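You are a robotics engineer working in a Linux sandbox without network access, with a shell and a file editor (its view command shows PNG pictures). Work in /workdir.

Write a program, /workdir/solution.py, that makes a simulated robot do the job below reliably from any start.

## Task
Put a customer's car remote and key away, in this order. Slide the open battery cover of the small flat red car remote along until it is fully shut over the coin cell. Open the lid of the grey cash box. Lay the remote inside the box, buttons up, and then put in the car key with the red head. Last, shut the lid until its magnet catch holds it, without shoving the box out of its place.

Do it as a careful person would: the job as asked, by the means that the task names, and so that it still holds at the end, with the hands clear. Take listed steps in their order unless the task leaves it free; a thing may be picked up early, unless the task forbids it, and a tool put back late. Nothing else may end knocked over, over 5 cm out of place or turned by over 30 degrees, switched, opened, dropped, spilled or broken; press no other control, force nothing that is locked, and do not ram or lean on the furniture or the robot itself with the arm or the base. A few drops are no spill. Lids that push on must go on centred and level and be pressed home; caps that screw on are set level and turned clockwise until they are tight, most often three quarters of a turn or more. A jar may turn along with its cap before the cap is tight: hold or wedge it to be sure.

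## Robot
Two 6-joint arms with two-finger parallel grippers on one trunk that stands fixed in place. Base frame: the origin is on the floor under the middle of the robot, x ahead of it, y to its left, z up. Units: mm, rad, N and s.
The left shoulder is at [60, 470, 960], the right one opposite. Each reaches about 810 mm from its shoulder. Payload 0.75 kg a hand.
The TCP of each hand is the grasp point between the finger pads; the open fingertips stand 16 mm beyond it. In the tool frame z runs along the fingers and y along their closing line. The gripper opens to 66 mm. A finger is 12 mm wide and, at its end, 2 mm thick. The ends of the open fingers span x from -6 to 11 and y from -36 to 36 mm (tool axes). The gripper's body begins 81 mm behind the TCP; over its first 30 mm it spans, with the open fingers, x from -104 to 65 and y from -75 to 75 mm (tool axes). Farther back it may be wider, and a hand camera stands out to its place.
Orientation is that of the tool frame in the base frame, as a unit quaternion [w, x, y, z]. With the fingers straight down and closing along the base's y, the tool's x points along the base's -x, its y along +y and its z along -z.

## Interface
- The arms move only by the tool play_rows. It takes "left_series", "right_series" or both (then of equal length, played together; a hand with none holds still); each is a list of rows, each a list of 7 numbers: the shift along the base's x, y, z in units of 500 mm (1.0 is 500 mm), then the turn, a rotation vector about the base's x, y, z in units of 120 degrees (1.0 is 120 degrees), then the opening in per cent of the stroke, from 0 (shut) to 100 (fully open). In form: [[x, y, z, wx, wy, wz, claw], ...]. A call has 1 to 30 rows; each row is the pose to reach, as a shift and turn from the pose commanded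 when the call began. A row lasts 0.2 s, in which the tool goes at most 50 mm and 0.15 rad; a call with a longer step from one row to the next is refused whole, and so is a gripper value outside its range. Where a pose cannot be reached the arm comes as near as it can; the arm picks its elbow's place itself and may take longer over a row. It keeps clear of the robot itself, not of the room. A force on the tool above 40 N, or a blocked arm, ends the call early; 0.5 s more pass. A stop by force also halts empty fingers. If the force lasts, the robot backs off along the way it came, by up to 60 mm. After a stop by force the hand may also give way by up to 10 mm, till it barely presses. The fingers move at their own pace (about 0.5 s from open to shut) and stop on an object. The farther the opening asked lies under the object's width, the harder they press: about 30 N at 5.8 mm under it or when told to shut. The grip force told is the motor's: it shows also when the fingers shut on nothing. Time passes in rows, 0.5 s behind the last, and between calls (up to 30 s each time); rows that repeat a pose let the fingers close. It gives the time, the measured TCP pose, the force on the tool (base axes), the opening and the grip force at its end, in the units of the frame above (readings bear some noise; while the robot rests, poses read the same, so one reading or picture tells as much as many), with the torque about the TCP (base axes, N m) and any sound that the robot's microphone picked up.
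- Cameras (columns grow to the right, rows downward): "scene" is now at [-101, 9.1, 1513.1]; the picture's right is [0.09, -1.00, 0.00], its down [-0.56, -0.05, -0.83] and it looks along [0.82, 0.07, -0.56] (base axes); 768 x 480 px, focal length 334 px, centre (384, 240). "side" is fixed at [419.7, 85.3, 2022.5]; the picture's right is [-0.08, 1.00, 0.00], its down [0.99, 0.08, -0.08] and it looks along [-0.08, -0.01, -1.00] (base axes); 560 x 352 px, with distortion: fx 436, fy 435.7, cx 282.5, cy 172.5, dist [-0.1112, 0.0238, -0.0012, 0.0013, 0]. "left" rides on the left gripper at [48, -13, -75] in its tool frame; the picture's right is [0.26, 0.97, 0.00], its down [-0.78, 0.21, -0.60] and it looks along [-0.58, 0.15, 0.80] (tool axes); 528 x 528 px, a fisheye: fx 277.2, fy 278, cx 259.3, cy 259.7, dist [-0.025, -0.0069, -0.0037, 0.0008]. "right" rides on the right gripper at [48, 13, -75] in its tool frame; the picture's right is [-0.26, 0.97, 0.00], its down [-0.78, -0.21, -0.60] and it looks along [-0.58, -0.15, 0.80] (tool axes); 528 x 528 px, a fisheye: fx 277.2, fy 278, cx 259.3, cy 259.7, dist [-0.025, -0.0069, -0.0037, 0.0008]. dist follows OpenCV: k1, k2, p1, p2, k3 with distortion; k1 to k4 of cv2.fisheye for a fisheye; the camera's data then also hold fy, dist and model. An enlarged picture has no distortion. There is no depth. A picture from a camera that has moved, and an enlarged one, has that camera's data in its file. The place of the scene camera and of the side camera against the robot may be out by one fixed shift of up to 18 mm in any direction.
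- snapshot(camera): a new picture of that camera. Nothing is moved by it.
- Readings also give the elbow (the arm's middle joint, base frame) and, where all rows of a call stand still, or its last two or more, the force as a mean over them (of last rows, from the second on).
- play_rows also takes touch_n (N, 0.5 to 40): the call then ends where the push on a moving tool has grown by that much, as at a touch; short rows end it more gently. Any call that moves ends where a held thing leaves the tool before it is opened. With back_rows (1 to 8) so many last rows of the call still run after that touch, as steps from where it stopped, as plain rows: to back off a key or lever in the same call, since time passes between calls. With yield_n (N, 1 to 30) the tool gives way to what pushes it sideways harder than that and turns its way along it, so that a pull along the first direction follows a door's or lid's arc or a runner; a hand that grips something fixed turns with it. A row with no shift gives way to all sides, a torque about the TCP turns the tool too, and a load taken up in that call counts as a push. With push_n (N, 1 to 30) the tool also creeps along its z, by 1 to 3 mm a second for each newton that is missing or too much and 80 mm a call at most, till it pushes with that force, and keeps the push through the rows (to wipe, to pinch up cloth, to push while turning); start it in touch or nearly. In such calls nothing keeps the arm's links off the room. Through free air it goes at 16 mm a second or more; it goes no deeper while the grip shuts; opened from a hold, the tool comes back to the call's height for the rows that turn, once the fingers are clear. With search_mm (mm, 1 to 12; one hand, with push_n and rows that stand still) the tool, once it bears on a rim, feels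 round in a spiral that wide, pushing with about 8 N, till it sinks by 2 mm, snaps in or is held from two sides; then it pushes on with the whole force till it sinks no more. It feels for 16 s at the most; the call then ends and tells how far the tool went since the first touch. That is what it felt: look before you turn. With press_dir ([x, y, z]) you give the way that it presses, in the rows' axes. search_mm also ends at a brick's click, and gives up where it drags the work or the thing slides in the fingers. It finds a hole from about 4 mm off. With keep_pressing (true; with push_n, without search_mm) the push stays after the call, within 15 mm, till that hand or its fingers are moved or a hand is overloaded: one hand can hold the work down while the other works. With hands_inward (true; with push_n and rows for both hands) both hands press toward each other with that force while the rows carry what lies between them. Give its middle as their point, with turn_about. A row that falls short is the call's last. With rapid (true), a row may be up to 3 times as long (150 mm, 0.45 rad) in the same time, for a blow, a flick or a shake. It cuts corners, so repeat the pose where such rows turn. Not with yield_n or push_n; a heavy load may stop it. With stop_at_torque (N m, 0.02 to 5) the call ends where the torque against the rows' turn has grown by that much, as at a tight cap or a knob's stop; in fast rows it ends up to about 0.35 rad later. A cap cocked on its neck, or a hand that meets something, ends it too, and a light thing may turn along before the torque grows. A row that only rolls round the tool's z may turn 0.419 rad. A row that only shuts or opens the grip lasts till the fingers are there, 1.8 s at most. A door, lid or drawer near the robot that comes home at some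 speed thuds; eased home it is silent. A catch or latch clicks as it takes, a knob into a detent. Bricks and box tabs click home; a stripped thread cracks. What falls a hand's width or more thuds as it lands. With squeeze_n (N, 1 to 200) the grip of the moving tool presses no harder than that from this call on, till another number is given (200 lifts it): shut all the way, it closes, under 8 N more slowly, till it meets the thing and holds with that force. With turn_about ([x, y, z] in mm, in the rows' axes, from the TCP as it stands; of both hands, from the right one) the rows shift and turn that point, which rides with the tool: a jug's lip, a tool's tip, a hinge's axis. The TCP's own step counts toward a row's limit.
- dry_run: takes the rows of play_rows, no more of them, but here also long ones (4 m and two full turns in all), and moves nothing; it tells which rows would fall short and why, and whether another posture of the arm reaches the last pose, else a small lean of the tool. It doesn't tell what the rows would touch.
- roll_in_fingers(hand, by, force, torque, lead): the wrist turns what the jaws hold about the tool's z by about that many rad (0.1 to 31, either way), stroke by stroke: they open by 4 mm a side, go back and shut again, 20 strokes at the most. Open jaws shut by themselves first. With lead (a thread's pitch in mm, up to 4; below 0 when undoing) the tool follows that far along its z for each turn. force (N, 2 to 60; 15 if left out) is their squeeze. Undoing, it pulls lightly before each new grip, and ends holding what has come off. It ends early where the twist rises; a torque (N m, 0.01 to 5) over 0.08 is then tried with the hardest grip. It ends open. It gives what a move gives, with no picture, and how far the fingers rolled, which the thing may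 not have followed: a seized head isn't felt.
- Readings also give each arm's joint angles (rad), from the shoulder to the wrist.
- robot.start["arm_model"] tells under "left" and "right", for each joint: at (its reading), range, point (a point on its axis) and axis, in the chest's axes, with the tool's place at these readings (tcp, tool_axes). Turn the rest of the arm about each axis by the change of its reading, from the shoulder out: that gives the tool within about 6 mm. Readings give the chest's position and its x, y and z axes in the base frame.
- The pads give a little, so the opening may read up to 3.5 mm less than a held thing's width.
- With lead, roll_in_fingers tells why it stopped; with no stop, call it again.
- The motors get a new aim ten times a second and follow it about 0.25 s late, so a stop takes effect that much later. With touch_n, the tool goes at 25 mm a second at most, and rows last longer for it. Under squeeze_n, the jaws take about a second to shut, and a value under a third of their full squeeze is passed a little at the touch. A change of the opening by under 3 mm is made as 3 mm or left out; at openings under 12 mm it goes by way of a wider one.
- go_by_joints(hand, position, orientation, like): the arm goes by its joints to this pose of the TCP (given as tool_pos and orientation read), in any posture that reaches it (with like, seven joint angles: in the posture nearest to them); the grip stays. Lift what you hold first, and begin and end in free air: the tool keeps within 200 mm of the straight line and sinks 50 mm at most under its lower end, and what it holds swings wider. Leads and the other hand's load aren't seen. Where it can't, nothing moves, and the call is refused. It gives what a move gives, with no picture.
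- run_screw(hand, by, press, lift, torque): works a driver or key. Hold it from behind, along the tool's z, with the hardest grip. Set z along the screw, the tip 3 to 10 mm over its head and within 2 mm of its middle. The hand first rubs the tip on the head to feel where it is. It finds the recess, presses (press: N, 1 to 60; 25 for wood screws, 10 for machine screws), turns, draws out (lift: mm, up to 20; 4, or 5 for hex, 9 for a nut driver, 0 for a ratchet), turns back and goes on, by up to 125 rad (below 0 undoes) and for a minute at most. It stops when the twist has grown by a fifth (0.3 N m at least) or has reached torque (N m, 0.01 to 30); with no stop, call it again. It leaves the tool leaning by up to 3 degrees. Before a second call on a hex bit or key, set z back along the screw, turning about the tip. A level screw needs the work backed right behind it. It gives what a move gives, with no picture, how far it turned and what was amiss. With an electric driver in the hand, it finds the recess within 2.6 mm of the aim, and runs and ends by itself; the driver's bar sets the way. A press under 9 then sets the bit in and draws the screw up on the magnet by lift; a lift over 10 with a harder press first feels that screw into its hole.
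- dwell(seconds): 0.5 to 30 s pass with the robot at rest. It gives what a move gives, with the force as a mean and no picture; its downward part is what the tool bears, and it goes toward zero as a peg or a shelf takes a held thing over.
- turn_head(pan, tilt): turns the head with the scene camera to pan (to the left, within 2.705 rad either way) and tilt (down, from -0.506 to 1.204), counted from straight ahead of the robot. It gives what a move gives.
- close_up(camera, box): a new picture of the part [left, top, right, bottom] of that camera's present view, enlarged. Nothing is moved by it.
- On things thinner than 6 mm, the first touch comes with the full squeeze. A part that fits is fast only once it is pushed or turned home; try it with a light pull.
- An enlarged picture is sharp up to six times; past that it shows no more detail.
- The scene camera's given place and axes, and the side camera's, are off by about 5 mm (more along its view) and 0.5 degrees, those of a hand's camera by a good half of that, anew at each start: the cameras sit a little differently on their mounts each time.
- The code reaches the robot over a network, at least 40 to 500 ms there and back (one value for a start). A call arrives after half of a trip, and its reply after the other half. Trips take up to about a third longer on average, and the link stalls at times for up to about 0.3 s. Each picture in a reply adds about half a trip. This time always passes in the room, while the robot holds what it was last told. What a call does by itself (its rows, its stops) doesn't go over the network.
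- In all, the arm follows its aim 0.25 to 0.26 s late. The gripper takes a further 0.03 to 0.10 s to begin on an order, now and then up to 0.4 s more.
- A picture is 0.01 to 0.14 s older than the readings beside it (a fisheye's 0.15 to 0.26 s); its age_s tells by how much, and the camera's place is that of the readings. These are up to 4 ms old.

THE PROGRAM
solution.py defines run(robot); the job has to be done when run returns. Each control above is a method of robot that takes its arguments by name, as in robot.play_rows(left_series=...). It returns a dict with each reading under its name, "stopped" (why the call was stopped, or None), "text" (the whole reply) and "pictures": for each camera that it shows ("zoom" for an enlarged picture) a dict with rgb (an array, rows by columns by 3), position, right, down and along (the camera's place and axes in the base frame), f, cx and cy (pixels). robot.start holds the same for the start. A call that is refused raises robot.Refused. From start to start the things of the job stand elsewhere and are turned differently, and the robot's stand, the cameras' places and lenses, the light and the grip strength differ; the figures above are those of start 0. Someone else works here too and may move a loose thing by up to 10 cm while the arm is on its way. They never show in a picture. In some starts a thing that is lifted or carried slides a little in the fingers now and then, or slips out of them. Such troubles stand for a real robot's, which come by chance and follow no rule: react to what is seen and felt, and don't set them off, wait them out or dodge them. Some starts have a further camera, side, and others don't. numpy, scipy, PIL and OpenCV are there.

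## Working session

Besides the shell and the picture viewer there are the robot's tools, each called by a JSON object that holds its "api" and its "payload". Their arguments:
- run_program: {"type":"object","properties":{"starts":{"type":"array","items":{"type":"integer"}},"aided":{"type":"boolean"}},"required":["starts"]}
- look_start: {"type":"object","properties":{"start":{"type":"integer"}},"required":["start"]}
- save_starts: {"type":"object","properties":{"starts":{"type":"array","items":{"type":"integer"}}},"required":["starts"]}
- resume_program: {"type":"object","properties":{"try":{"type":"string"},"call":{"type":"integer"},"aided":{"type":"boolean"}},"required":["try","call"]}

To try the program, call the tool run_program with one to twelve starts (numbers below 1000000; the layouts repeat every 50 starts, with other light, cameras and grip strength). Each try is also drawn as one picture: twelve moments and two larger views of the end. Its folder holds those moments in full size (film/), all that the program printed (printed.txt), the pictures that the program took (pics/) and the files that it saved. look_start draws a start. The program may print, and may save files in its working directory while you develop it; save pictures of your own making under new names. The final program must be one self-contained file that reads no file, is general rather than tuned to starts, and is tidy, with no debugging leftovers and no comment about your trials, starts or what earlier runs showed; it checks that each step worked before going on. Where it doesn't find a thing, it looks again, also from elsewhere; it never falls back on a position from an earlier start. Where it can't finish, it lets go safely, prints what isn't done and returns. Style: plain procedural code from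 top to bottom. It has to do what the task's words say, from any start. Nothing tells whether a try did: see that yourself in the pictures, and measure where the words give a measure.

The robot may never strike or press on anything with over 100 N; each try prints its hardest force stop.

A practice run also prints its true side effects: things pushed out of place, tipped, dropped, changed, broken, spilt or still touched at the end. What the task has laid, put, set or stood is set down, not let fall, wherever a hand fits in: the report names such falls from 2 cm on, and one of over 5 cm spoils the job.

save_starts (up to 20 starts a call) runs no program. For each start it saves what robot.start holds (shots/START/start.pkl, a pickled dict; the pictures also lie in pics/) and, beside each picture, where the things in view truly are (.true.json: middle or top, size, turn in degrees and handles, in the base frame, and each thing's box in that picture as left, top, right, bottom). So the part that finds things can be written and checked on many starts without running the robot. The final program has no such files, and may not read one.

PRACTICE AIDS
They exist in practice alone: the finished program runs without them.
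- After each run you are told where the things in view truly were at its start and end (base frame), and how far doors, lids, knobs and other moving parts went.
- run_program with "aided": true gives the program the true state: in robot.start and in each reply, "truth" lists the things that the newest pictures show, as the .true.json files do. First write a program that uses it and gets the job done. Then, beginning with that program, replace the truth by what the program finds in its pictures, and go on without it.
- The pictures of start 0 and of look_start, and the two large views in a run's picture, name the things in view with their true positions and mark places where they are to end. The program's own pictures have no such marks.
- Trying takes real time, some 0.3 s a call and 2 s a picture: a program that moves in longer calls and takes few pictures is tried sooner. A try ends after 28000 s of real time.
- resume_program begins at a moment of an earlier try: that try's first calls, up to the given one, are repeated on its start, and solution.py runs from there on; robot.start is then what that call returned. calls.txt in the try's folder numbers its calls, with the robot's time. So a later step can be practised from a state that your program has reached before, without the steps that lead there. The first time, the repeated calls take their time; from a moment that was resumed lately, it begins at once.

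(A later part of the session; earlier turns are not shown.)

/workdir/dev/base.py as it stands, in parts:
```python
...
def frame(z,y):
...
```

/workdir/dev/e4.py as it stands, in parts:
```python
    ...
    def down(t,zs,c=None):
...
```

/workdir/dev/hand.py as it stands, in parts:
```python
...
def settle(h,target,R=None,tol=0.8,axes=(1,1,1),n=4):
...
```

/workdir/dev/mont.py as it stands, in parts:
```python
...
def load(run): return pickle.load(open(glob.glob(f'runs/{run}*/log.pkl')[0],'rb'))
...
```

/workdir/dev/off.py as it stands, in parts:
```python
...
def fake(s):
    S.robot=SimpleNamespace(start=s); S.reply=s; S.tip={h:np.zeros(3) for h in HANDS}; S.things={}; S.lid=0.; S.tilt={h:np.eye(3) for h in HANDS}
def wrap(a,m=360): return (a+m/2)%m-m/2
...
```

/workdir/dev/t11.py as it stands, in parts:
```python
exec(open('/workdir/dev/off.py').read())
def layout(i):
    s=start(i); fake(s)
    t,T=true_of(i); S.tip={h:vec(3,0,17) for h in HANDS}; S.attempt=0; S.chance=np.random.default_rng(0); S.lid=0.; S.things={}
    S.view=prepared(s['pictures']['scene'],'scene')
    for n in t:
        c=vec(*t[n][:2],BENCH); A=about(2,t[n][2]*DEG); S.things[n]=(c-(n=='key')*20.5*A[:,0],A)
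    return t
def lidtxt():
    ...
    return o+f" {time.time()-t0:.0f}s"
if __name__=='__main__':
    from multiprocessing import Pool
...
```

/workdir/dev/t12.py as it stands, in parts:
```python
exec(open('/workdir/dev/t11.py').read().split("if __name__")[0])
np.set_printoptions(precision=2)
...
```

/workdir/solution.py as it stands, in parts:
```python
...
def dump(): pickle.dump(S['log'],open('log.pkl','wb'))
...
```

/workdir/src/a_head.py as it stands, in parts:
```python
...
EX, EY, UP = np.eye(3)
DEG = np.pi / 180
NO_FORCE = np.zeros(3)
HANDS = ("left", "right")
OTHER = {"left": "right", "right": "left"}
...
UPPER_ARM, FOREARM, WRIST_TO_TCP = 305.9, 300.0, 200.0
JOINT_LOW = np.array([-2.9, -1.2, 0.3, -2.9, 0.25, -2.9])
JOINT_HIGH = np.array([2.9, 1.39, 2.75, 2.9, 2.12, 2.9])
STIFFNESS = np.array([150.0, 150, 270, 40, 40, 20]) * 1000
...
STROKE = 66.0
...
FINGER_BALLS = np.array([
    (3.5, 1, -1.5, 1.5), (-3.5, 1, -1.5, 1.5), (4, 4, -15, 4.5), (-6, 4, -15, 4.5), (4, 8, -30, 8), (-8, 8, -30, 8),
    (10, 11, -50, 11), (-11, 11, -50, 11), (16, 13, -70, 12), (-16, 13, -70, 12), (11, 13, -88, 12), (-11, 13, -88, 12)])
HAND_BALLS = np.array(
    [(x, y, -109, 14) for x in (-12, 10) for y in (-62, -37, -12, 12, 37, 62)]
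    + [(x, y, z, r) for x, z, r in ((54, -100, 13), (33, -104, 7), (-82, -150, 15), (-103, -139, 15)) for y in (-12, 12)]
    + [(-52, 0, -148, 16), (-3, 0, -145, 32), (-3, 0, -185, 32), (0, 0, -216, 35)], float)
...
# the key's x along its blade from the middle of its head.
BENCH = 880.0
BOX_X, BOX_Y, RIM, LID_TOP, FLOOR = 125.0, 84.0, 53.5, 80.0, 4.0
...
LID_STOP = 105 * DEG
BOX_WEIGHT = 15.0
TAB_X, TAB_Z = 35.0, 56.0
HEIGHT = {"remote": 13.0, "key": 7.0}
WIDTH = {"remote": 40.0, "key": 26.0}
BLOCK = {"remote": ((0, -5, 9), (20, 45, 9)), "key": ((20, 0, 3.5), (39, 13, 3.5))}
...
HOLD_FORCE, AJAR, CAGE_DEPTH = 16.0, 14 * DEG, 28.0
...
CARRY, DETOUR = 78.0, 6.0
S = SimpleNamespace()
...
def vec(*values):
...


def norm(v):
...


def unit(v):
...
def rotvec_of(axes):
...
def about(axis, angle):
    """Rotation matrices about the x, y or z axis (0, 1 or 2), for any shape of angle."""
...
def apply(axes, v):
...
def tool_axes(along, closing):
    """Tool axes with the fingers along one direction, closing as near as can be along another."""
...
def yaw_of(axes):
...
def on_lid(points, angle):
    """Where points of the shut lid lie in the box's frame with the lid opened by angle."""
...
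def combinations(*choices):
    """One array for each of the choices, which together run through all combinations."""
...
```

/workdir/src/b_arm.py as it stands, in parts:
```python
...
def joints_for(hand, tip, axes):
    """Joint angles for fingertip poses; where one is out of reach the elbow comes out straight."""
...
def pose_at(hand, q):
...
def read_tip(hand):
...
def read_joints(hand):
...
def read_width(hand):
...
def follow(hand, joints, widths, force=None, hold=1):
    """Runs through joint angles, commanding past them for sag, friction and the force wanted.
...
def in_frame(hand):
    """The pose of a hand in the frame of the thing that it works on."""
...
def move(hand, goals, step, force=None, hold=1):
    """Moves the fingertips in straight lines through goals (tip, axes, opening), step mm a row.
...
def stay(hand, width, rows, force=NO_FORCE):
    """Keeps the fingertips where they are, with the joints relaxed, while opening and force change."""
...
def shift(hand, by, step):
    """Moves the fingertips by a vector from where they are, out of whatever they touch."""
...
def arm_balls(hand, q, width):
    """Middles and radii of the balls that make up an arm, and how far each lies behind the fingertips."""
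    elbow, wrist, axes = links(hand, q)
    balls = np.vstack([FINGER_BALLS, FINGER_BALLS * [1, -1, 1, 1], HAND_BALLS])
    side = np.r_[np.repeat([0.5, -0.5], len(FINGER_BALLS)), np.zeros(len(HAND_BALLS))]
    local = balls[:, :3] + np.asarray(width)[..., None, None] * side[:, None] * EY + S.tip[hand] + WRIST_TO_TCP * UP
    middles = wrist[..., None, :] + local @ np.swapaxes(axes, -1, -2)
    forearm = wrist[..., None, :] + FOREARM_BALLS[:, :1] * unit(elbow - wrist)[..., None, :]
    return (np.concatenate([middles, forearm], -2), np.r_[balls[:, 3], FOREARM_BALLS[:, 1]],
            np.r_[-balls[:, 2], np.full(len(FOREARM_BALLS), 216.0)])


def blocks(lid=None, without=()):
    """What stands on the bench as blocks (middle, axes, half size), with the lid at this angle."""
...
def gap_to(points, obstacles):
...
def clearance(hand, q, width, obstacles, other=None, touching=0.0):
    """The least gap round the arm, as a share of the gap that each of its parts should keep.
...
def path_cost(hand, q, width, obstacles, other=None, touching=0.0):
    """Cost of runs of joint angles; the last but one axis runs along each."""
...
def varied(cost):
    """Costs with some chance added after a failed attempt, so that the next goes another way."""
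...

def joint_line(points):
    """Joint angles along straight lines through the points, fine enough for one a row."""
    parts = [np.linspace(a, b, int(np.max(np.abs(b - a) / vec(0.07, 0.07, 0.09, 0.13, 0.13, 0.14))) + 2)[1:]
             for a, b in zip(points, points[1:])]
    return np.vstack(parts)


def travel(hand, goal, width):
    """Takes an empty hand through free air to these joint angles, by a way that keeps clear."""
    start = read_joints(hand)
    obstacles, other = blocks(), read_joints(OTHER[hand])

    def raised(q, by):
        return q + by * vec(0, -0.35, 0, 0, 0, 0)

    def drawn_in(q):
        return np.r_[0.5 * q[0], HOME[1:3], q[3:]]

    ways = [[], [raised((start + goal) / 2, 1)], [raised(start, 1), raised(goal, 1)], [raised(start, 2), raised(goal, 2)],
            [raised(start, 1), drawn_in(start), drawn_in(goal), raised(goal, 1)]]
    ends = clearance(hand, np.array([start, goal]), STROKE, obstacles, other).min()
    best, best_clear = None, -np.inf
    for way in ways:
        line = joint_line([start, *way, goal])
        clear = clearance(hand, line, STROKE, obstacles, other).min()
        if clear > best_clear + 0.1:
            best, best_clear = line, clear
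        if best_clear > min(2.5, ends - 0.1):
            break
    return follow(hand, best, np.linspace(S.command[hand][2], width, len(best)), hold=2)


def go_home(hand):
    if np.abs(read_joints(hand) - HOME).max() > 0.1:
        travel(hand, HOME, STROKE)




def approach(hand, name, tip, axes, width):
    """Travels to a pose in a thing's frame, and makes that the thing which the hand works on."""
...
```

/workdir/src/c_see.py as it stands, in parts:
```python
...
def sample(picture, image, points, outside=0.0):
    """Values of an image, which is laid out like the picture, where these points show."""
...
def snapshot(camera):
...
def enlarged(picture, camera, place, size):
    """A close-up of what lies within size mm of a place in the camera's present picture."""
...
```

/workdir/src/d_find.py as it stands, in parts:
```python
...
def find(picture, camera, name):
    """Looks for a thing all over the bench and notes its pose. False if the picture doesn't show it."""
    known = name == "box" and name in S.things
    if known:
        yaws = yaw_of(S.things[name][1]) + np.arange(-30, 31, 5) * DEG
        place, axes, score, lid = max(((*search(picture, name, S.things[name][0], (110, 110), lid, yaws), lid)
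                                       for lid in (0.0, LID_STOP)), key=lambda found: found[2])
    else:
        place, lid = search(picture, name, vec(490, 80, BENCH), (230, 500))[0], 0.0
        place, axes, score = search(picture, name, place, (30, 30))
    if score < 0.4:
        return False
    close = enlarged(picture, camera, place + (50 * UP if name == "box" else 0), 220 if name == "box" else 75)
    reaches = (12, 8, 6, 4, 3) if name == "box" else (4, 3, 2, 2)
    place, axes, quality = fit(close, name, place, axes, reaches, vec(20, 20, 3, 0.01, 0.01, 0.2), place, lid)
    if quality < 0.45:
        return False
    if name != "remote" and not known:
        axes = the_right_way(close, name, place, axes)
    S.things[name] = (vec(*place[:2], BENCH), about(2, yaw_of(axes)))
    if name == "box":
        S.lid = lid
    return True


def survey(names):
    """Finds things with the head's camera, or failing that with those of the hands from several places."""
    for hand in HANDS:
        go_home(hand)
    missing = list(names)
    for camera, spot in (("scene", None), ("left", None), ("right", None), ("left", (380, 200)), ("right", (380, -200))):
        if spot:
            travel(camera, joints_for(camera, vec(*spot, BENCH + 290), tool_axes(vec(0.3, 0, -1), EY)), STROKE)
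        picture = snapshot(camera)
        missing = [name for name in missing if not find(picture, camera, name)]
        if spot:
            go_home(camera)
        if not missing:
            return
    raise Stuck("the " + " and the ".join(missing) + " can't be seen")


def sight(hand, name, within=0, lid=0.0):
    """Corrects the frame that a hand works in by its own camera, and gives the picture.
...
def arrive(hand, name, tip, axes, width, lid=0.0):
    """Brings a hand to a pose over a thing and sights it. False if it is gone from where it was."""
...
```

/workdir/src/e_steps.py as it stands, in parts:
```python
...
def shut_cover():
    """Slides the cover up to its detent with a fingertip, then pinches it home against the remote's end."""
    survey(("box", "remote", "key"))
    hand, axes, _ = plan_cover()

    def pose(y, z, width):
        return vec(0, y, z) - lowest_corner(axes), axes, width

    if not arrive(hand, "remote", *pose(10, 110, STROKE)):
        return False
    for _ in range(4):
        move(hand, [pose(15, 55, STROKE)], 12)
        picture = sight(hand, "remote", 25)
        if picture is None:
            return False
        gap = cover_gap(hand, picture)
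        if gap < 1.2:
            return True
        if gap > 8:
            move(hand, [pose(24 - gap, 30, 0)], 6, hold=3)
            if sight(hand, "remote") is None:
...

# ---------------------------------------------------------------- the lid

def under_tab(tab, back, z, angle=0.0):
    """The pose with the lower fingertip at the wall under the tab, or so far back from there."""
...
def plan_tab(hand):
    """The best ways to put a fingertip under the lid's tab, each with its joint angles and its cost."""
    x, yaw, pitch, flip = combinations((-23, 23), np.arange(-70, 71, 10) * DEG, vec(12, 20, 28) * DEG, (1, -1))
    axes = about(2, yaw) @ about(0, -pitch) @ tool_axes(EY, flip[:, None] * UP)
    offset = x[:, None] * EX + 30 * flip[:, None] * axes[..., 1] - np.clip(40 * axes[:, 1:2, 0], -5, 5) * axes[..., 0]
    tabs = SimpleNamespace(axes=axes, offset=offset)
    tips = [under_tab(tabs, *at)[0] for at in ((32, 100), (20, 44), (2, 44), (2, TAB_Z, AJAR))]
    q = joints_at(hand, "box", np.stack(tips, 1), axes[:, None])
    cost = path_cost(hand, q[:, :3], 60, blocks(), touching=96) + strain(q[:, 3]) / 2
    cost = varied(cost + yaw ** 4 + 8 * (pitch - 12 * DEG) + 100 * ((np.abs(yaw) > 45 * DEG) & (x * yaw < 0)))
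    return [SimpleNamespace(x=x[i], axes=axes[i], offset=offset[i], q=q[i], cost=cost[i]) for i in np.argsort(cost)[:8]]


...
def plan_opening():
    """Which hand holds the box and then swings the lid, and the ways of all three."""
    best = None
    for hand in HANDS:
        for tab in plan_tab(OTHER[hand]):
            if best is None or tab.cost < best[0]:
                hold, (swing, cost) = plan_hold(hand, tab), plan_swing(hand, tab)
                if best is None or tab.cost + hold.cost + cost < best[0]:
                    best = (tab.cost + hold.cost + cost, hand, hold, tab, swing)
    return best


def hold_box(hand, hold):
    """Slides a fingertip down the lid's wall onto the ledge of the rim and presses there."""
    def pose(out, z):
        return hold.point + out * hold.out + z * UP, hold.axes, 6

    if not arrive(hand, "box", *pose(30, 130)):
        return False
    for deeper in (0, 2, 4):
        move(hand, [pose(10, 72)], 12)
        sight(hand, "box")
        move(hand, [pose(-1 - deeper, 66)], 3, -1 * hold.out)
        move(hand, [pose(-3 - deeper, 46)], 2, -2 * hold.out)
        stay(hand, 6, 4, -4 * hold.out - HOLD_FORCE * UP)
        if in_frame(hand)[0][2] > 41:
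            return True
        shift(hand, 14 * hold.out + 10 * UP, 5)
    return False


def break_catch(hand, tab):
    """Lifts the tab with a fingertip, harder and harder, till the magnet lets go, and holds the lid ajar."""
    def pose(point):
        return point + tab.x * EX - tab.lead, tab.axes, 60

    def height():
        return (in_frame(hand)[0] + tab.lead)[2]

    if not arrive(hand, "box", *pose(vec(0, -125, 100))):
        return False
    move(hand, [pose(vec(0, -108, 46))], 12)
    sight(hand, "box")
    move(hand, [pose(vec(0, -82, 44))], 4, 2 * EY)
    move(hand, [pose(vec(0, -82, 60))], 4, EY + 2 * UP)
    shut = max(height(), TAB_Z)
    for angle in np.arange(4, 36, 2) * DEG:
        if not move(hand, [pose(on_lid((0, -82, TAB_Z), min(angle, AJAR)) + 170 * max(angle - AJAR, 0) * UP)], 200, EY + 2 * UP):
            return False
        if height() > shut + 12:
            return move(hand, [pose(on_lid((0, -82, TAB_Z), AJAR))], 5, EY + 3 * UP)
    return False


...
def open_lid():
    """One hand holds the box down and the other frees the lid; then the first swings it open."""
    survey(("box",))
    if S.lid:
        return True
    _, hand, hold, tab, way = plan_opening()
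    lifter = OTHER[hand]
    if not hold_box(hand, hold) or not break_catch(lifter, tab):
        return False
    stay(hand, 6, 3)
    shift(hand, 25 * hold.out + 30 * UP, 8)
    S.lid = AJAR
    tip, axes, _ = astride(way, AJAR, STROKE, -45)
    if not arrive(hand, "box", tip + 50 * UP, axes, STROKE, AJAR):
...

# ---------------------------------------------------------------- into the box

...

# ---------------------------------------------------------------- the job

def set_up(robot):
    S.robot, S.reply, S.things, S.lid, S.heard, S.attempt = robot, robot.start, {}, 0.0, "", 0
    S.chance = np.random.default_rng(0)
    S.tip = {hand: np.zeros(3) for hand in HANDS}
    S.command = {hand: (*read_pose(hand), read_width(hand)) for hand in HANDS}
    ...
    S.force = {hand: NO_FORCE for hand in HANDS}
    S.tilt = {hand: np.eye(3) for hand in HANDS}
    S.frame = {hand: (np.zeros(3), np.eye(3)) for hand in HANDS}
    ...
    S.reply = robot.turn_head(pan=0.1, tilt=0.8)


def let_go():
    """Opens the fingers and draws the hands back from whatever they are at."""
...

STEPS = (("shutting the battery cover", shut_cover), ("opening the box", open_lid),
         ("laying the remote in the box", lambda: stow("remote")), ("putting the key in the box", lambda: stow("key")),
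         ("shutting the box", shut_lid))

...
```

View /workdir/v/m.png

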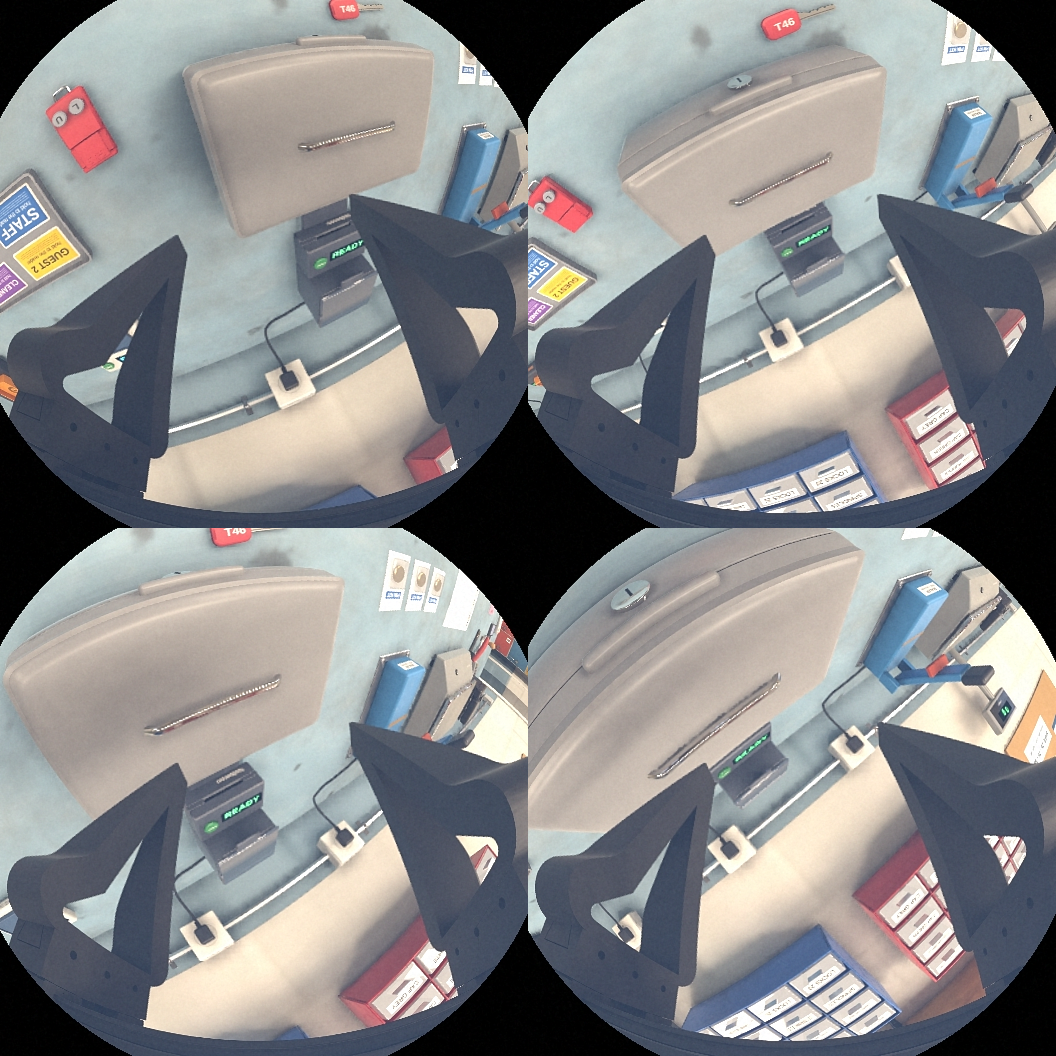

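```bash
cd /workdir; python3 - <<'E'
p='src/b_arm.py'; s=open(p).read()
s=s.replace('''    balls = np.vstack([FINGER_BALLS, FINGER_BALLS * [1, -1, 1, 1], HAND_BALLS])
    side = np.r_[np.repeat([0.5, -0.5], len(FINGER_BALLS)), np.zeros(len(HAND_BALLS))]
''','''    balls = np.vstack([FINGER_BALLS, FINGER_BALLS * [1, -1, 1, 1], HAND_BALLS, S.load[hand]])
    side = np.r_[np.repeat([0.5, -0.5], len(FINGER_BALLS)), np.zeros(len(balls) - 2 * len(FINGER_BALLS))]
''').replace("np.r_[-balls[:, 2], np.full","np.r_[np.abs(balls[:, 2]), np.full")
a=s.index('def travel'); b=s.index('def go_home')
s=s[:a]+'''def travel(hand, goal, width):
    """Takes a hand through free air to these joint angles, bulging its way as far as is needed to keep clear."""
    start = read_joints(hand)
    swing, rise, draw, abrupt = combinations((0, -0.3, 0.3), (0, 0.1, 0.2, 0.35, 0.55, 0.8), (0, 0.3, 0.7), (2.5, 6))
    bulge = np.column_stack([swing, -rise - draw / 2, draw, 0 * draw, 0 * draw, 0 * draw])
    t = np.linspace(0, 1, 25)
    progress = np.clip(0.5 + (t - 0.5) * (1 + abrupt[:, None] / 20), 0, 1)
    ways = start + progress[..., None] * (goal - start) + np.minimum(abrupt[:, None] * np.minimum(t, 1 - t), 1)[..., None] * bulge[:, None]
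    clear = clearance(hand, ways, width, blocks(), read_joints(OTHER[hand]))
    crowded = np.maximum(np.minimum(3, np.minimum(clear[:, :1] + 12 * t, clear[:, -1:] + 12 * (1 - t))) - clear, 0) ** 2
    inside = np.all((ways[..., :3] > JOINT_LOW[:3]) & (ways[..., :3] < JOINT_HIGH[:3]) | (bulge[:, None, :3] == 0), (1, 2))
    way = ways[np.argmin(crowded.max(1) + 2 * rise + np.abs(swing) + draw + 100 * ~inside)]
    rows = np.r_[0, np.cumsum(np.max(np.abs(np.diff(way, axis=0)) / vec(0.07, 0.07, 0.09, 0.13, 0.13, 0.14), 1) + 1e-6)]
    at = np.linspace(0, rows[-1], int(rows[-1] * (1.6 if len(S.load[hand]) else 1)) + 3)[1:]
    joints = np.column_stack([np.interp(at, rows, q) for q in way.T])
    return follow(hand, joints, np.linspace(S.command[hand][2], width, len(joints)), hold=2)


'''+s[b:]
a=s.index('def joint_line'); b=s.index('def travel'); s=s[:a]+s[b:]
open(p,'w').write(s)

p='src/a_head.py'; s=open(p).read()
s=s.replace("0.25, -2.9])","0.25, -2.97])").replace("2.12, 2.9])","2.12, 2.97])")
s=s.replace('NO_FORCE = np.zeros(3)\n','NO_FORCE, NO_LOAD = np.zeros(3), np.zeros((0, 4))\n')
open(p,'w').write(s)

p='src/d_find.py'; s=open(p).read()
s=s.replace('''        missing = [name''','''        if camera == "scene":
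            S.view = picture
        missing = [name''')
open(p,'w').write(s)

s=open('src/e_steps.py').read()
lid=s[s.index('# ---------------------------------------------------------------- the lid'):s.index('# ---------------------------------------------------------------- into the box')]
job=s[s.index('# ---------------------------------------------------------------- the job'):]
open('src/e_3lid.py','w').write(lid); open('src/e_5job.py','w').write(job)
E
rm src/e_steps.py
cat > src/e_1move.py <<'E'
# ---------------------------------------------------------------- ways of handling a thing

def ways_at(point, axes, width, cost):
    """Ways of setting the fingertips on a point of a thing, one for each of the axes.

    The fingertips' lowest corner comes to the point; away is the direction in which the hand comes and goes.
    """
    return SimpleNamespace(tips=point + np.clip(axes[:, 2:, 0] * 40, -5, 5) * axes[..., 0], axes=axes, width=width,
                           away=UP - axes[..., 2] * (0.4, 0.4, 0), cost=cost)


def grips(name):
    """Ways to grip a thing across its width."""
    flip, lean = combinations((1, -1), np.arange(-45, 46, 7.5) * DEG)
    axes = tool_axes(-UP, flip[:, None] * (EX if name == "remote" else EY)) @ about(1, lean)
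    return ways_at(UP, axes, WIDTH[name] + 16, lean ** 2)


def presses(name):
    """Ways to press on a thing's top with shut fingers."""
    swing, lean, roll = combinations(np.arange(0, 360, 30) * DEG, vec(5, 25, 42) * DEG, np.arange(0, 360, 90) * DEG)
    axes = about(2, swing) @ about(1, lean) @ tool_axes(-UP, EY) @ about(2, roll)
    return ways_at(vec(0, -28, LID_TOP) if name == "box" else HEIGHT[name] * UP, axes, 0, lean ** 2)


def pinches():
    """Ways to pinch the battery cover along the remote, with the finger at the remote's end a little lower."""
    flip, lean = combinations((1, -1), np.arange(-40, 41, 10) * DEG)
    axes = about(1, lean) @ about(0, -7 * DEG) @ tool_axes(-UP, flip[:, None] * EY)
    return ways_at(vec(0, 22, 10), axes, 50, 3 * lean ** 2)


def way_costs(name, ways, places, turns, lid):
    """The cost of each hand, pose of a thing and way of handling it."""
    path = ways.tips[:, None] + vec(0, 40, CARRY)[:, None] * ways.away[:, None]
    tips = places[:, None, None] + apply(turns[:, None, None], path)
    axes = turns[:, None, None] @ ways.axes[:, None]
    obstacles = blocks(lid, without=(name,))
    return np.array([path_cost(hand, joints_for(hand, tips, axes), ways.width, obstacles, touching=20) + ways.cost
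                     for hand in HANDS])


def cheapest(ways, cost, places, turns):
    """The plan with the least of these costs by hand, pose and way."""
    side, pose, way = np.unravel_index(np.argmin(varied(cost)), cost.shape)
    return SimpleNamespace(cost=cost[side, pose, way], hand=HANDS[side], tip=ways.tips[way], axes=ways.axes[way],
                           away=ways.away[way], place=places[pose], turn=turns[pose])


def present_pose(name):
    return S.things[name][0][None], S.things[name][1][None]


def footprint(name, places, turns, wider=0):
    middle, half = BLOCK[name]
    spread = vec(*itertools.product(np.linspace(-1, 1, 5), np.linspace(-1, 1, 5), (0,)))
    return places[:, None] + apply(turns[:, None], middle + spread * (vec(*half) + wider))


def room_for(name, places, turns):
    return gap_to(footprint(name, places, turns), blocks(without=(name,))).min(1)


def bare(name, places, turns):
    """In which of these poses a thing would lie on bare bench, as the head's camera shows it."""
    points = footprint(name, places, turns, 14)
    warm = sample(S.view, S.view["warm"], points)
    bench = np.median(sample(S.view, S.view["warm"], vec(*itertools.product(range(330, 450, 20), range(-450, 450, 20), (BENCH,)))))
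    known = gap_to(points, blocks()[1:]) < 22
    return (np.mean((np.abs(warm - bench) > 0.12) & ~known, 1) < 0.1) & (points[..., 0].min(1) > BENCH_FRONT)


# ---------------------------------------------------------------- dragging and carrying

def drag(name, plan):
    """Slides a thing over the bench under the shut fingertips."""
    hand, (place, axes) = plan.hand, S.things[name]
    by = (plan.place - place) @ axes
    press, weight = (11, BOX_WEIGHT) if name == "box" else (5, 0)
    if not arrive(hand, name, plan.tip + 95 * plan.away, plan.axes, STROKE):
        return False
    move(hand, [(plan.tip + 30 * plan.away, plan.axes, 0)], 10, hold=2)
    sight(hand, name)
    move(hand, [(plan.tip + 8 * UP, plan.axes, 0)], 6)
    move(hand, [(plan.tip, plan.axes, 0)], 3, -press * UP)
    move(hand, [(in_frame(hand)[0] + by, plan.axes, 0)], 3, 0.25 * (press + weight) * unit(by) - press * UP)
    stay(hand, 0, 3)
    return shift(hand, 60 * plan.away, 10)


def holds(hand, name):
    return abs(read_width(hand) - WIDTH[name] + 1) < 5


def carry(name, plan):
    """Picks a thing up, carries it and sets it down by touch. True if it is then seen in its new place."""
    hand, tip, axes, away = plan.hand, plan.tip, plan.axes, plan.away
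    wide, tight = WIDTH[name] + 18, WIDTH[name] - 10
    if not arrive(hand, name, tip + 95 * away, axes, STROKE):
        return False
    move(hand, [(tip + 35 * away, axes, wide)], 12)
    if sight(hand, name) is None:
        return False
    move(hand, [(tip + 10 * UP, axes, wide)], 6)
    move(hand, [(tip - 2 * UP, axes, wide)], 3, -2 * UP)
    stay(hand, wide, 1, -1 * UP)
    stay(hand, tight, 6, -1 * UP)
    if not holds(hand, name):
        return False
    offset = S.frame[hand][0] - S.things.pop(name)[0]
    points = footprint(name, np.zeros((1, 3)), np.eye(3)[None])[0, ::2]
    S.load[hand] = np.column_stack([(points - tip) @ axes, np.full(len(points), HEIGHT[name] / 2 + 4)])
    move(hand, [(tip + 15 * UP, axes, tight), (tip + CARRY * away, axes, tight)], 10, NO_FORCE)
    box_place, box_axes = S.things["box"]
    place, turned = (plan.place - box_place) @ box_axes, box_axes.T @ plan.turn
    tip, axes, away = place + turned @ tip, turned @ axes, turned @ away
    if not holds(hand, name) or not approach(hand, "box", tip + CARRY * away, axes, tight) or not holds(hand, name):
        return False
    if place[2] < 1 or sight(hand, "box", 40, S.lid) is None:
        S.frame[hand] = (box_place + offset, box_axes)
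    move(hand, [(tip + 65 * away, axes, tight), (tip + 14 * away, axes, tight)], 8, NO_FORCE)
    move(hand, [(tip - 5 * UP, axes, tight)], 3, -3 * UP)
    stay(hand, WIDTH[name] + 14, 5, -1 * UP)
    S.load[hand] = NO_LOAD
    shift(hand, 70 * away, 10)
    seen_place, seen_axes = S.frame[hand]
    S.frame[hand] = (seen_place + seen_axes @ place, seen_axes @ turned)
    if sight(hand, name, 25) is None:
        return False
    at = box_place + box_axes @ ((S.frame[hand][0] - seen_place) @ seen_axes)
    S.things[name] = (vec(*at[:2], plan.place[2]), box_axes @ seen_axes.T @ S.frame[hand][1])
    return True


def spare_poses(name):
    """Poses to which a thing may be carried on its way: along the bench's front, or on the shut lid."""
    x, y, yaw = combinations((340, 380), np.arange(-400, 401, 40), np.arange(0, 360, 30) * DEG)
    places, turns = np.column_stack([x, y, BENCH + 0 * x]), about(2, yaw)
    box_place, box_axes = S.things["box"]
    outside = np.any(np.abs((places - box_place) @ box_axes)[:, :2] > (BOX_X, BOX_Y), 1)
    free = outside & (room_for(name, places, turns) > 20) & bare(name, places, turns)
    if S.lid:
        return places[free], turns[free]
    x, y, yaw = combinations((-45, 0, 45), (-42, 42), (0, np.pi))
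    return (np.vstack([places[free], box_place + np.column_stack([x, y, LID_TOP + 0 * x]) @ box_axes.T]),
            np.vstack([turns[free], box_axes @ about(2, yaw + (name == "remote") * np.pi / 2)]))


def dragged_poses(name):
    """The thing's present pose, and those to which it could be dragged from there."""
    place, axes = S.things[name]
    way, far = combinations(np.arange(0, 360, 30) * DEG, (30, 55, 80))
    by, turns = far[:, None] * about(2, way)[..., 0], np.tile(axes, (len(way), 1, 1))
    least = min(room_for(name, *present_pose(name))[0], 10)
    free = np.all([(room_for(name, place + k * by, turns) > least - 1) & bare(name, place + k * by, turns) for k in (0.3, 0.6, 1)], 0)
    free &= place[2] < BENCH + 1
    return np.vstack([place, place + by[free]]), np.vstack([axes[None], turns[free]])


def plan_detour(name, onward):
    """The first move (drag or carry, and its plan) that brings a thing to a much better place, or None.

    Onward gives the cost of what is to be done with the thing for any of its poses.
    """
    if S.things[name][0][2] < BENCH + 1 and onward(*present_pose(name))[0] < 1.5 * DETOUR:
        return None
    near = dragged_poses(name)
    places, turns = (np.vstack(pair) for pair in zip(near, spare_poses(name)))
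    value = onward(places, turns) + 1000 * (places[:, 2] > BENCH + 1)
    stay_put = value[0]
    gripped = way_costs(name, grips(name), places, turns, S.lid)
    for _ in range(2):
        value = np.minimum(value, DETOUR + (gripped + (gripped + value[:, None]).min(1, keepdims=True)).min((0, 2)))
    value += 0.004 * norm(places - places[0])
    value[0] = np.inf
    pressed = way_costs(name, presses(name), *near, S.lid)
    moves = ((carry, cheapest(grips(name), gripped[:, :1] + gripped + value[:, None], places, turns)),
             (drag, cheapest(presses(name), pressed[:, :1] + pressed + value[:len(near[0]), None], *near)))
    action, plan = min(moves, key=lambda pair: pair[1].cost)
    return (action, plan) if plan.cost + DETOUR < stay_put else None


def put_within_reach(name, onward):
    """Moves a thing out of a place where it is cramped or too far from the hand that needs it."""
    for _ in range(5):
        detour = plan_detour(name, onward)
        if detour is None:
            return
        action, plan = detour
        done = action(name, plan)
        if not done:
            let_go()
        survey(("box",) if done and action is carry else ("box", name))


def slide_box(place):
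    ways, (start, axes) = presses("box"), S.things["box"]
    poses = np.array([start, place]), np.array([axes, axes])
    cost = way_costs("box", ways, *poses, 0.0).sum(1, keepdims=True)
    if not drag("box", cheapest(ways, cost, poses[0][1:], poses[1][1:])):
        let_go()
    survey(("box",))


E
cat > src/e_2cover.py <<'E'
# ---------------------------------------------------------------- the battery cover

def cover_gap(hand, picture):
    """How many mm the cover stands open, told by where its three ribs and its edges lie."""
    return S.cover_gap(hand, picture)


def shut_cover():
    """Slides the cover up to its detent with a fingertip, then pinches it home against the remote's end."""
    survey(("box", "remote", "key"))
    put_within_reach("remote", lambda *poses: way_costs("remote", pinches(), *poses, 0.0).min((0, 2)))
    plan = cheapest(pinches(), way_costs("remote", pinches(), *present_pose("remote"), 0.0), *present_pose("remote"))
    hand = plan.hand

    def pose(y, z, width):
        return plan.tip + vec(0, y - 22, z - 10) + max(z - 25, 0) * (plan.away - UP), plan.axes, width

    if not arrive(hand, "remote", *pose(10, 105, STROKE)):
        return False
    for _ in range(5):
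        move(hand, [pose(15, 55, STROKE)], 12)
        picture = sight(hand, "remote", 25)
        if picture is None:
            return False
        gap = cover_gap(hand, picture)
        if gap < 1.5:
            shift(hand, 40 * plan.away, 15)
            return True
        if gap > 8:
            move(hand, [pose(24 - gap, 30, 0)], 6, hold=3)
            if sight(hand, "remote") is None:
                return False
            move(hand, [pose(24 - gap, 20, 0)], 4)
            move(hand, [pose(24 - gap, 15, 0)], 2, -5 * UP)
            move(hand, [pose(23, 15, 0)], 3, -5 * UP)
        else:
            move(hand, [pose(22, 28, 50)], 6)
            if sight(hand, "remote") is None:
                return False
            move(hand, [pose(22, 17, 50)], 4)
            move(hand, [pose(22, 10, 50)], 2, -4 * UP)
            stay(hand, 50, 1, -5 * UP)
            stay(hand, 22, 8, -5 * UP)
            stay(hand, 46, 3)
        shift(hand, 25 * UP, 8)
    return False


E
cat > src/e_4stow.py <<'E'
# ---------------------------------------------------------------- into the box

def poses_in_box(name):
    """Poses of a thing on the box's floor, and the cost of each hand, pose and grip for setting it down."""
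    x, y, yaw = combinations(np.arange(-80, 81, 20), np.arange(-40, 41, 20), np.arange(0, 360, 20) * DEG)
    place, axes = S.things["box"]
    places, turns = place + np.column_stack([x, y, FLOOR + 0 * x]) @ axes.T, axes @ about(2, yaw)
    room = room_for(name, places, turns)
    places, turns, room = places[room > 10], turns[room > 10], room[room > 10]
    cost = way_costs(name, grips(name), places, turns, LID_STOP) + 0.1 * np.maximum(25 - room, 0)[:, None]
    if name == "remote":
        key_places, key_turns, key_cost = poses_in_box("key")
        key_cost = key_cost.min((0, 2))
        points = np.concatenate([footprint("key", key_places, key_turns),
                                 key_places[:, None] + apply(key_turns[:, None], vec((0, 30, 5), (0, -30, 5)))], 1)
        middle, half = BLOCK[name]
        for i, (p, a) in enumerate(zip(places, turns)):
            apart = gap_to(points, [(p + a @ middle, a, half)]).min(1) > 14
            cost[:, i] += np.min(key_cost + 200 * ~apart) - key_cost.min()
    return places, turns, cost


def stowing_cost(name):
    """A function that gives, for any poses of a thing, the cost of bringing it into the open box."""
    setting_down = poses_in_box(name)[2].min(1, keepdims=True)
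    return lambda *poses: (way_costs(name, grips(name), *poses, LID_STOP) + setting_down).min((0, 2))


def stow(name):
    survey(("box", name))
    put_within_reach(name, stowing_cost(name))
    places, turns, cost = poses_in_box(name)
    return carry(name, cheapest(grips(name), cost + way_costs(name, grips(name), *present_pose(name), LID_STOP), places, turns))


E
python3 - <<'E'
p='/workdir/src/e_3lid.py'; s=open(p).read()
s=s.replace('''    x, yaw, pitch, flip = combinations((-23, 23), np.arange(-70, 71, 10) * DEG, vec(12, 20, 28) * DEG, (1, -1))
    axes = about(2, yaw) @ about(0, -pitch) @ tool_axes(EY, flip[:, None] * UP)
''','''    x, yaw, pitch, roll, flip = combinations((-23, 23), np.arange(-70, 71, 10) * DEG, vec(12, 20, 28) * DEG, (0, -0.35), (1, -1))
    axes = about(2, yaw) @ about(0, -pitch) @ about(1, roll * np.sin(yaw)) @ tool_axes(EY, flip[:, None] * UP)
''').replace("cost + yaw ** 4 + 8","cost + 0.1 * (roll == 0) + yaw ** 4 + 8")
s=s.replace('''    def pose(point):
        return point + tab.x * EX - tab.lead, tab.axes, 60

    def height():
        return (in_frame(hand)[0] + tab.lead)[2]

    if not arrive(hand, "box", *pose(vec(0, -125, 100))):
        return False
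    move(hand, [pose(vec(0, -108, 46))], 12)
    sight(hand, "box")
    move(hand, [pose(vec(0, -82, 44))], 4, 2 * EY)
    move(hand, [pose(vec(0, -82, 60))], 4, EY + 2 * UP)
''','''    def height():
        return (in_frame(hand)[0] - tab.offset)[2]

    if not arrive(hand, "box", *under_tab(tab, 32, 100)):
        return False
    move(hand, [under_tab(tab, 22, 46)], 12)
    sight(hand, "box")
    move(hand, [under_tab(tab, 12, 44), under_tab(tab, 0, 44)], 4, 2 * EY)
    move(hand, [under_tab(tab, 0, 60)], 4, EY + 2 * UP)
''')
s=s.replace('''        if not move(hand, [pose(on_lid((0, -82, TAB_Z), min(angle, AJAR)) + 170 * max(angle - AJAR, 0) * UP)], 200, EY + 2 * UP):
''','''        if not move(hand, [under_tab(tab, 0, TAB_Z + 170 * max(angle - AJAR, 0), min(angle, AJAR))], 200, EY + 2 * UP):
''').replace("[pose(on_lid((0, -82, TAB_Z), AJAR))]","[under_tab(tab, 0, TAB_Z, AJAR)]")
s=s.replace('''def hold_box(''','''def best_place_to_open():
    """Where the box is, or if the hands can't get at its lid there, a place a little nearer."""
    place, axes = S.things["box"]
    shifts, costs = [vec(0, 0, 0)], [plan_opening()[0]]
    if costs[0] > 1.5 * DETOUR:
        for far, way in itertools.product((20, 35), vec(-45, 0, 45) * DEG):
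            moved = place - far * about(2, way)[:, 0]
            S.things["box"] = (moved, axes)
            free = norm(moved - S.box_place) < 42 and all(room_for(name, *present_pose(name))[0] > 4 for name in BLOCK)
            shifts.append(moved - place)
            costs.append(plan_opening()[0] + 0.12 * far + 2 if free else np.inf)
        S.things["box"] = (place, axes)
    return place + shifts[np.argmin(costs)]


def hold_box(''')
s=s.replace('''    survey(("box",))
    if S.lid:
        return True
    _, hand''','''    survey(("box", "remote", "key"))
    if S.lid:
        return True
    for _ in range(2):
        for name in ("remote", "key"):
            put_within_reach(name, stowing_cost(name))
        place = best_place_to_open()
        if norm(place - S.things["box"][0]) < 1:
            break
        slide_box(place)
    _, hand''')
open(p,'w').write(s)
p='/workdir/src/e_5job.py'; s=open(p).read()
s=s.replace('''    S.tilt = {hand''','''    S.load = {hand: NO_LOAD for hand in HANDS}
    S.tilt = {hand''')
s=s.replace('''    for hand in HANDS:
        if read_tip(hand)[2]''','''    for hand in HANDS:
        S.load[hand] = NO_LOAD
        if read_tip(hand)[2]''')
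s=s.replace('''STEPS = (''','''def leave_box_in_place():
    """Slides the shut box back if it has shifted."""
    if norm(S.things["box"][0] - S.box_place) > 14:
        slide_box(S.box_place)
    return norm(S.things["box"][0] - S.box_place) <= 14


STEPS = (''').replace('''("shutting the box", shut_lid))''','''("shutting the box", shut_lid), ("leaving the box in its place", leave_box_in_place))''')
open(p,'w').write(s)
p='/workdir/src/d_find.py'; s=open(p).read()
s=s.replace('''        S.lid = lid
''','''        S.lid, S.box_place = lid, S.box_place if known else S.things[name][0]
''')
open(p,'w').write(s)
p='/workdir/src/a_head.py'; s=open(p).read()
s=s.replace("BENCH = 880.0","BENCH, BENCH_FRONT = 880.0, 275.0")
open(p,'w').write(s)
p='/workdir/dev/off.py'; s=open(p).read()
s=s.replace("S.things={};","S.things={}; S.load={h:NO_LOAD for h in HANDS};")
open(p,'w').write(s)
p='/workdir/dev/t11.py'; s=open(p).read()
a=s.index('def one'); b=s.index('if __name__')
s=s[:a]+'''def settle(n,onward):
    o=''
    for _ in range(4):
        d=plan_detour(n,onward)
        if not d: break
        a,p=d; o+=f" {a.__name__}{p.hand[0].upper()}({p.place[0]:.0f},{p.place[1]:.0f}{',lid' if p.place[2]>900 else ''})"; S.things[n]=(p.place,p.turn)
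    return o
def one(i):
    t=layout(i); t0=time.time(); S.box_place=S.things['box'][0]
    f=lambda *poses: way_costs("remote", pinches(), *poses, 0.0).min((0, 2))
    o=f"{i:2d}"+settle('remote',f)+f" cov {f(*present_pose('remote'))[0]:.0f} |"
    for _ in range(2):
        for n in ('remote','key'): x=settle(n,stowing_cost(n)); o+=(' '+n[0]+x)*bool(x)
        pl=best_place_to_open(); d=pl-S.things['box'][0]
        if norm(d)<1: break
        o+=f" box{d[:2].round()}"; S.things['box']=(pl,S.things['box'][1])
    c,x=lidtxt()
    if c>6: o+=x
    S.lid=LID_STOP
    for n in ('remote','key'):
        o+=' |'+settle(n,stowing_cost(n)); places,turns,cost=poses_in_box(n)
        d=cheapest(grips(n), cost + way_costs(n, grips(n), *present_pose(n), LID_STOP), places, turns); o+=f" {d.hand[0]} {d.cost:.0f}"
        S.things[n]=(d.place,d.turn)
    return o+f" {time.time()-t0:.0f}s"
'''+s[b:]
s=s.replace("S.view=prepared","S.box_place=None; S.view=prepared")
open(p,'w').write(s)
E
export OMP_NUM_THREADS=1; time python3 dev/t11.py 0 5 6 11 13 18 19 21 23 27 29 30 31 35 47 49
```

```text
 0 cov 0 | r carryR(340,-120) k carryL(559,315) | l 2 | l 3 9s
 5 cov 0 | r carryR(340,-120) carryL(340,240) | hold r -130 -36 l 48   3 tab -23 y 30 p12   1 sw -1   7 | l 1 | l 2 13s
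 6 cov 1 | k dragL(355,168) | r 6 | l 0 9s
11 cov 0 | | r 1 | l 13 7s
13 cov 0 | r carryR(340,-160) box[-25. -25.] r carryL(340,240) | hold r  130 -36 l-48   3 tab  23 y -0 p12   0 sw  1   3 | l 0 | l 0 20s
18 cov 0 | r carryR(340,-80) | hold r -130 -36 l 38   5 tab  23 y 70 p12   5 sw -1   0 | l 1 | l 0 13s
19 cov 0 | r dragR(326,-101) box[-20.   0.] | hold r -130 -35 l 19   3 tab  23 y 70 p20  11 sw -1   0 | r 4 | l 1 12s
21 cov 2 | k dragL(367,176) | r 7 | l 0 8s
23 cov 0 | box[-35.   0.] | hold r -130 -35 l 19   3 tab  23 y 70 p28 202 sw -1   0 | r 3 | l 1 14s
27 cov 0 | k dragL(522,287) box[-14. -14.] | hold l  130 -35 l-19   3 tab -23 y-70 p12  11 sw  1   0 | r 3 | l 3 10s
29 cov 0 | r carryL(340,200) box[-35.   0.] | hold r -130 -35 l 19   3 tab  23 y 70 p20  12 sw -1   0 | l 2 | l 2 14s
30 cov 2 | r carryR(340,-120) | l 3 | l 2 7s
31 cov 0 | r dragR(353,-122) box[-35.   0.] | hold r -130 -36 l 29   3 tab  23 y 70 p12 119 sw -1   0 | r 4 | l 0 17s
35 carryR(340,-120) cov 0 | | r 2 | l 3 7s
47 carryR(340,0) cov 0 | | l 2 | l 3 7s
49 cov 0 | box[-35.   0.] | hold r -130 -36 l 38   5 tab  23 y 70 p12 121 sw -1   0 | l 4 | l 1 15s
real	1m32.217s
user	2m56.028s
sys	0m5.826s
```

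```bash
cd /workdir; cat > dev/harness.py <<'E'


# ================================================================ dev harness
import pickle, traceback
np.set_printoptions(suppress=True, precision=1, linewidth=200)
DEV = SimpleNamespace(log=[], pics=[], T={}, short=[], peak=0)
def note(*a, short=False):
    t = f"{S.reply.get('clock', 0):5.0f} " + " ".join(str(x) for x in a); DEV.log.append(t)
    if short: DEV.short.append(t.strip())
class Spy:
    def __init__(self, robot): self.r, self.start, self.Refused = robot, robot.start, robot.Refused; self.take(robot.start)
    def take(self, r):
        for t in r.get('truth', []): DEV.T.setdefault(t['name'], {}).update(t)
    def __getattr__(self, name):
        def call(**kw):
            r = getattr(self.r, name)(**kw); self.take(r)
            if r.get('stopped'): note('STOP', r['stopped'][:90], short=True)
            if r.get('heard'): note('HEARD', r['heard'], short=True)
            return r
        return call
def true_state():
    T = DEV.T
    if 'cash box lid' not in T: return ''
    g = lambda n, k: T.get(n, {}).get(k)
    return f"lid {g('cash box lid','now')} piv {g('cash box lid','pivot')} cov {g('red car remote battery cover','now')} rem {g('red car remote','centre')} key {g('car key','centre')}"
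def keep(tag, picture, hand=None, **more):
    DEV.pics.append((tag, {k: v for k, v in picture.items() if k not in ('red', 'is_red', 'light', 'warm', 'clear')},
                     dict({k: v for k, v in S.reply.items() if k != 'pictures'}, T=pickle.loads(pickle.dumps(DEV.T)), tip=S.tip, hand=hand, lid=S.lid,
                          frame=S.frame.get(hand), tilt=S.tilt.get(hand), things=dict(S.things), **more)))
def wrapped(name, after):
    f = globals()[name]
    def g(*a, **k):
        r = f(*a, **k); after(r, *a, **k); return r
    g.__name__ = name; globals()[name] = g
def hand_txt(h): return f"{h[0]} at {in_frame(h)[0]} w{read_width(h):.1f} g{S.reply[h+'_grip_force']:.0f} F{np.round(vec(*S.reply[h+'_contact_force'])@S.frame[h][1]).astype(int)}"
wrapped('move', lambda r, h, goals, *a, **k: note(' move', hand_txt(h), 'e', in_frame(h)[0] - goals[-1][0]))
wrapped('stay', lambda r, h, *a, **k: note(' stay', hand_txt(h)))
wrapped('travel', lambda r, h, goal, w: note(' travel', h[0], 'e', read_tip(h) - pose_at(h, goal)[0], 'q', np.round(goal, 2).tolist()))
wrapped('fit', lambda r, *a, **k: setattr(DEV, 'q', r[2]))
wrapped('snapshot', lambda r, cam: setattr(DEV, 'pic', r))
def after_sight(r, h, name, within=0, lid=0.0):
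    keep(f"{len(DEV.pics)}_{name}", DEV.pic, h, name=name, seen_lid=lid)
    note(f'sight#{len(DEV.pics)-1}', name, 'ok' if r is not None else 'NONE', f'q{DEV.q:.2f}', 'd', S.frame[h][0] - S.things.get(name, S.frame[h])[0], 'tilt', rotvec_of(S.tilt[h]) / DEG, 'tip', in_frame(h)[0], short=r is None)
wrapped('sight', after_sight)
def after_survey(r, names):
    keep(f"{len(DEV.pics)}_scene", S.view)
    note(f'survey#{len(DEV.pics)-1}', {n[0]: [*np.round(S.things[n][0][:2]).astype(int).tolist(), round(yaw_of(S.things[n][1]) / DEG)] for n in names}, 'lid', round(S.lid / DEG), '|', true_state())
wrapped('survey', after_survey)
def peek(tag):
    keep(f"{len(DEV.pics)}_{tag}", S.robot.snapshot(camera='scene')['pictures']['scene']); return true_state()
for n in ('drag', 'carry'): wrapped(n, lambda r, name, plan, n=n: note(n, name, plan.hand[0], f'c{plan.cost:.0f}', r, short=True))
for n in ('hold_box', 'break_catch'): wrapped(n, lambda r, h, p, n=n: note(n, h[0], r, peek(n).split(' cov')[0], short=True))
wrapped('plan_opening', lambda r: note('plan', round(r[0], 1), r[1], 'hold', r[2].point, r[2].axes[:, 2] * 10, 'tab', r[3].x, r[3].axes[:, 2] * 10, 'way', r[4][:3], r[4][3:] / DEG))
def true_cover(h, picture):
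    keep(f"{len(DEV.pics)}_cover", enlarged(picture, h, S.frame[h][0] + 13 * UP, 55), h); g = DEV.T['red car remote battery cover']['now']
    note('cover', g, short=True); return g
def true_lid(h, picture):
    peek('ajar'); g = DEV.T['cash box lid']['now']; note('ajar', g, short=True); return g * DEG
S.cover_gap, S.lid_angle = true_cover, true_lid
def timed(what, step):
    def g():
        r = step(); note('==', what, r, short=True); return r
    return what, g
STEPS = [timed(*s) for i, s in enumerate(STEPS) if i in ONLY]
real_run = run
def run(robot):
    try: real_run(Spy(robot))
    except Exception: DEV.short.append(traceback.format_exc()[-600:])
    open('log.txt', 'w').write("\n".join(DEV.log) + "\n"); pickle.dump(DEV.pics, open('log.pkl', 'wb'))
    print("; ".join(DEV.short))
E
cat > mkdev.sh <<'E'
#!/bin/sh
cat src/[a-e]_*.py > solution.py; echo "ONLY = ($1,)" >> solution.py; cat dev/harness.py >> solution.py; python3 -m py_compile solution.py
E
sh mkdev.sh 0
```

```text
(no output)
```

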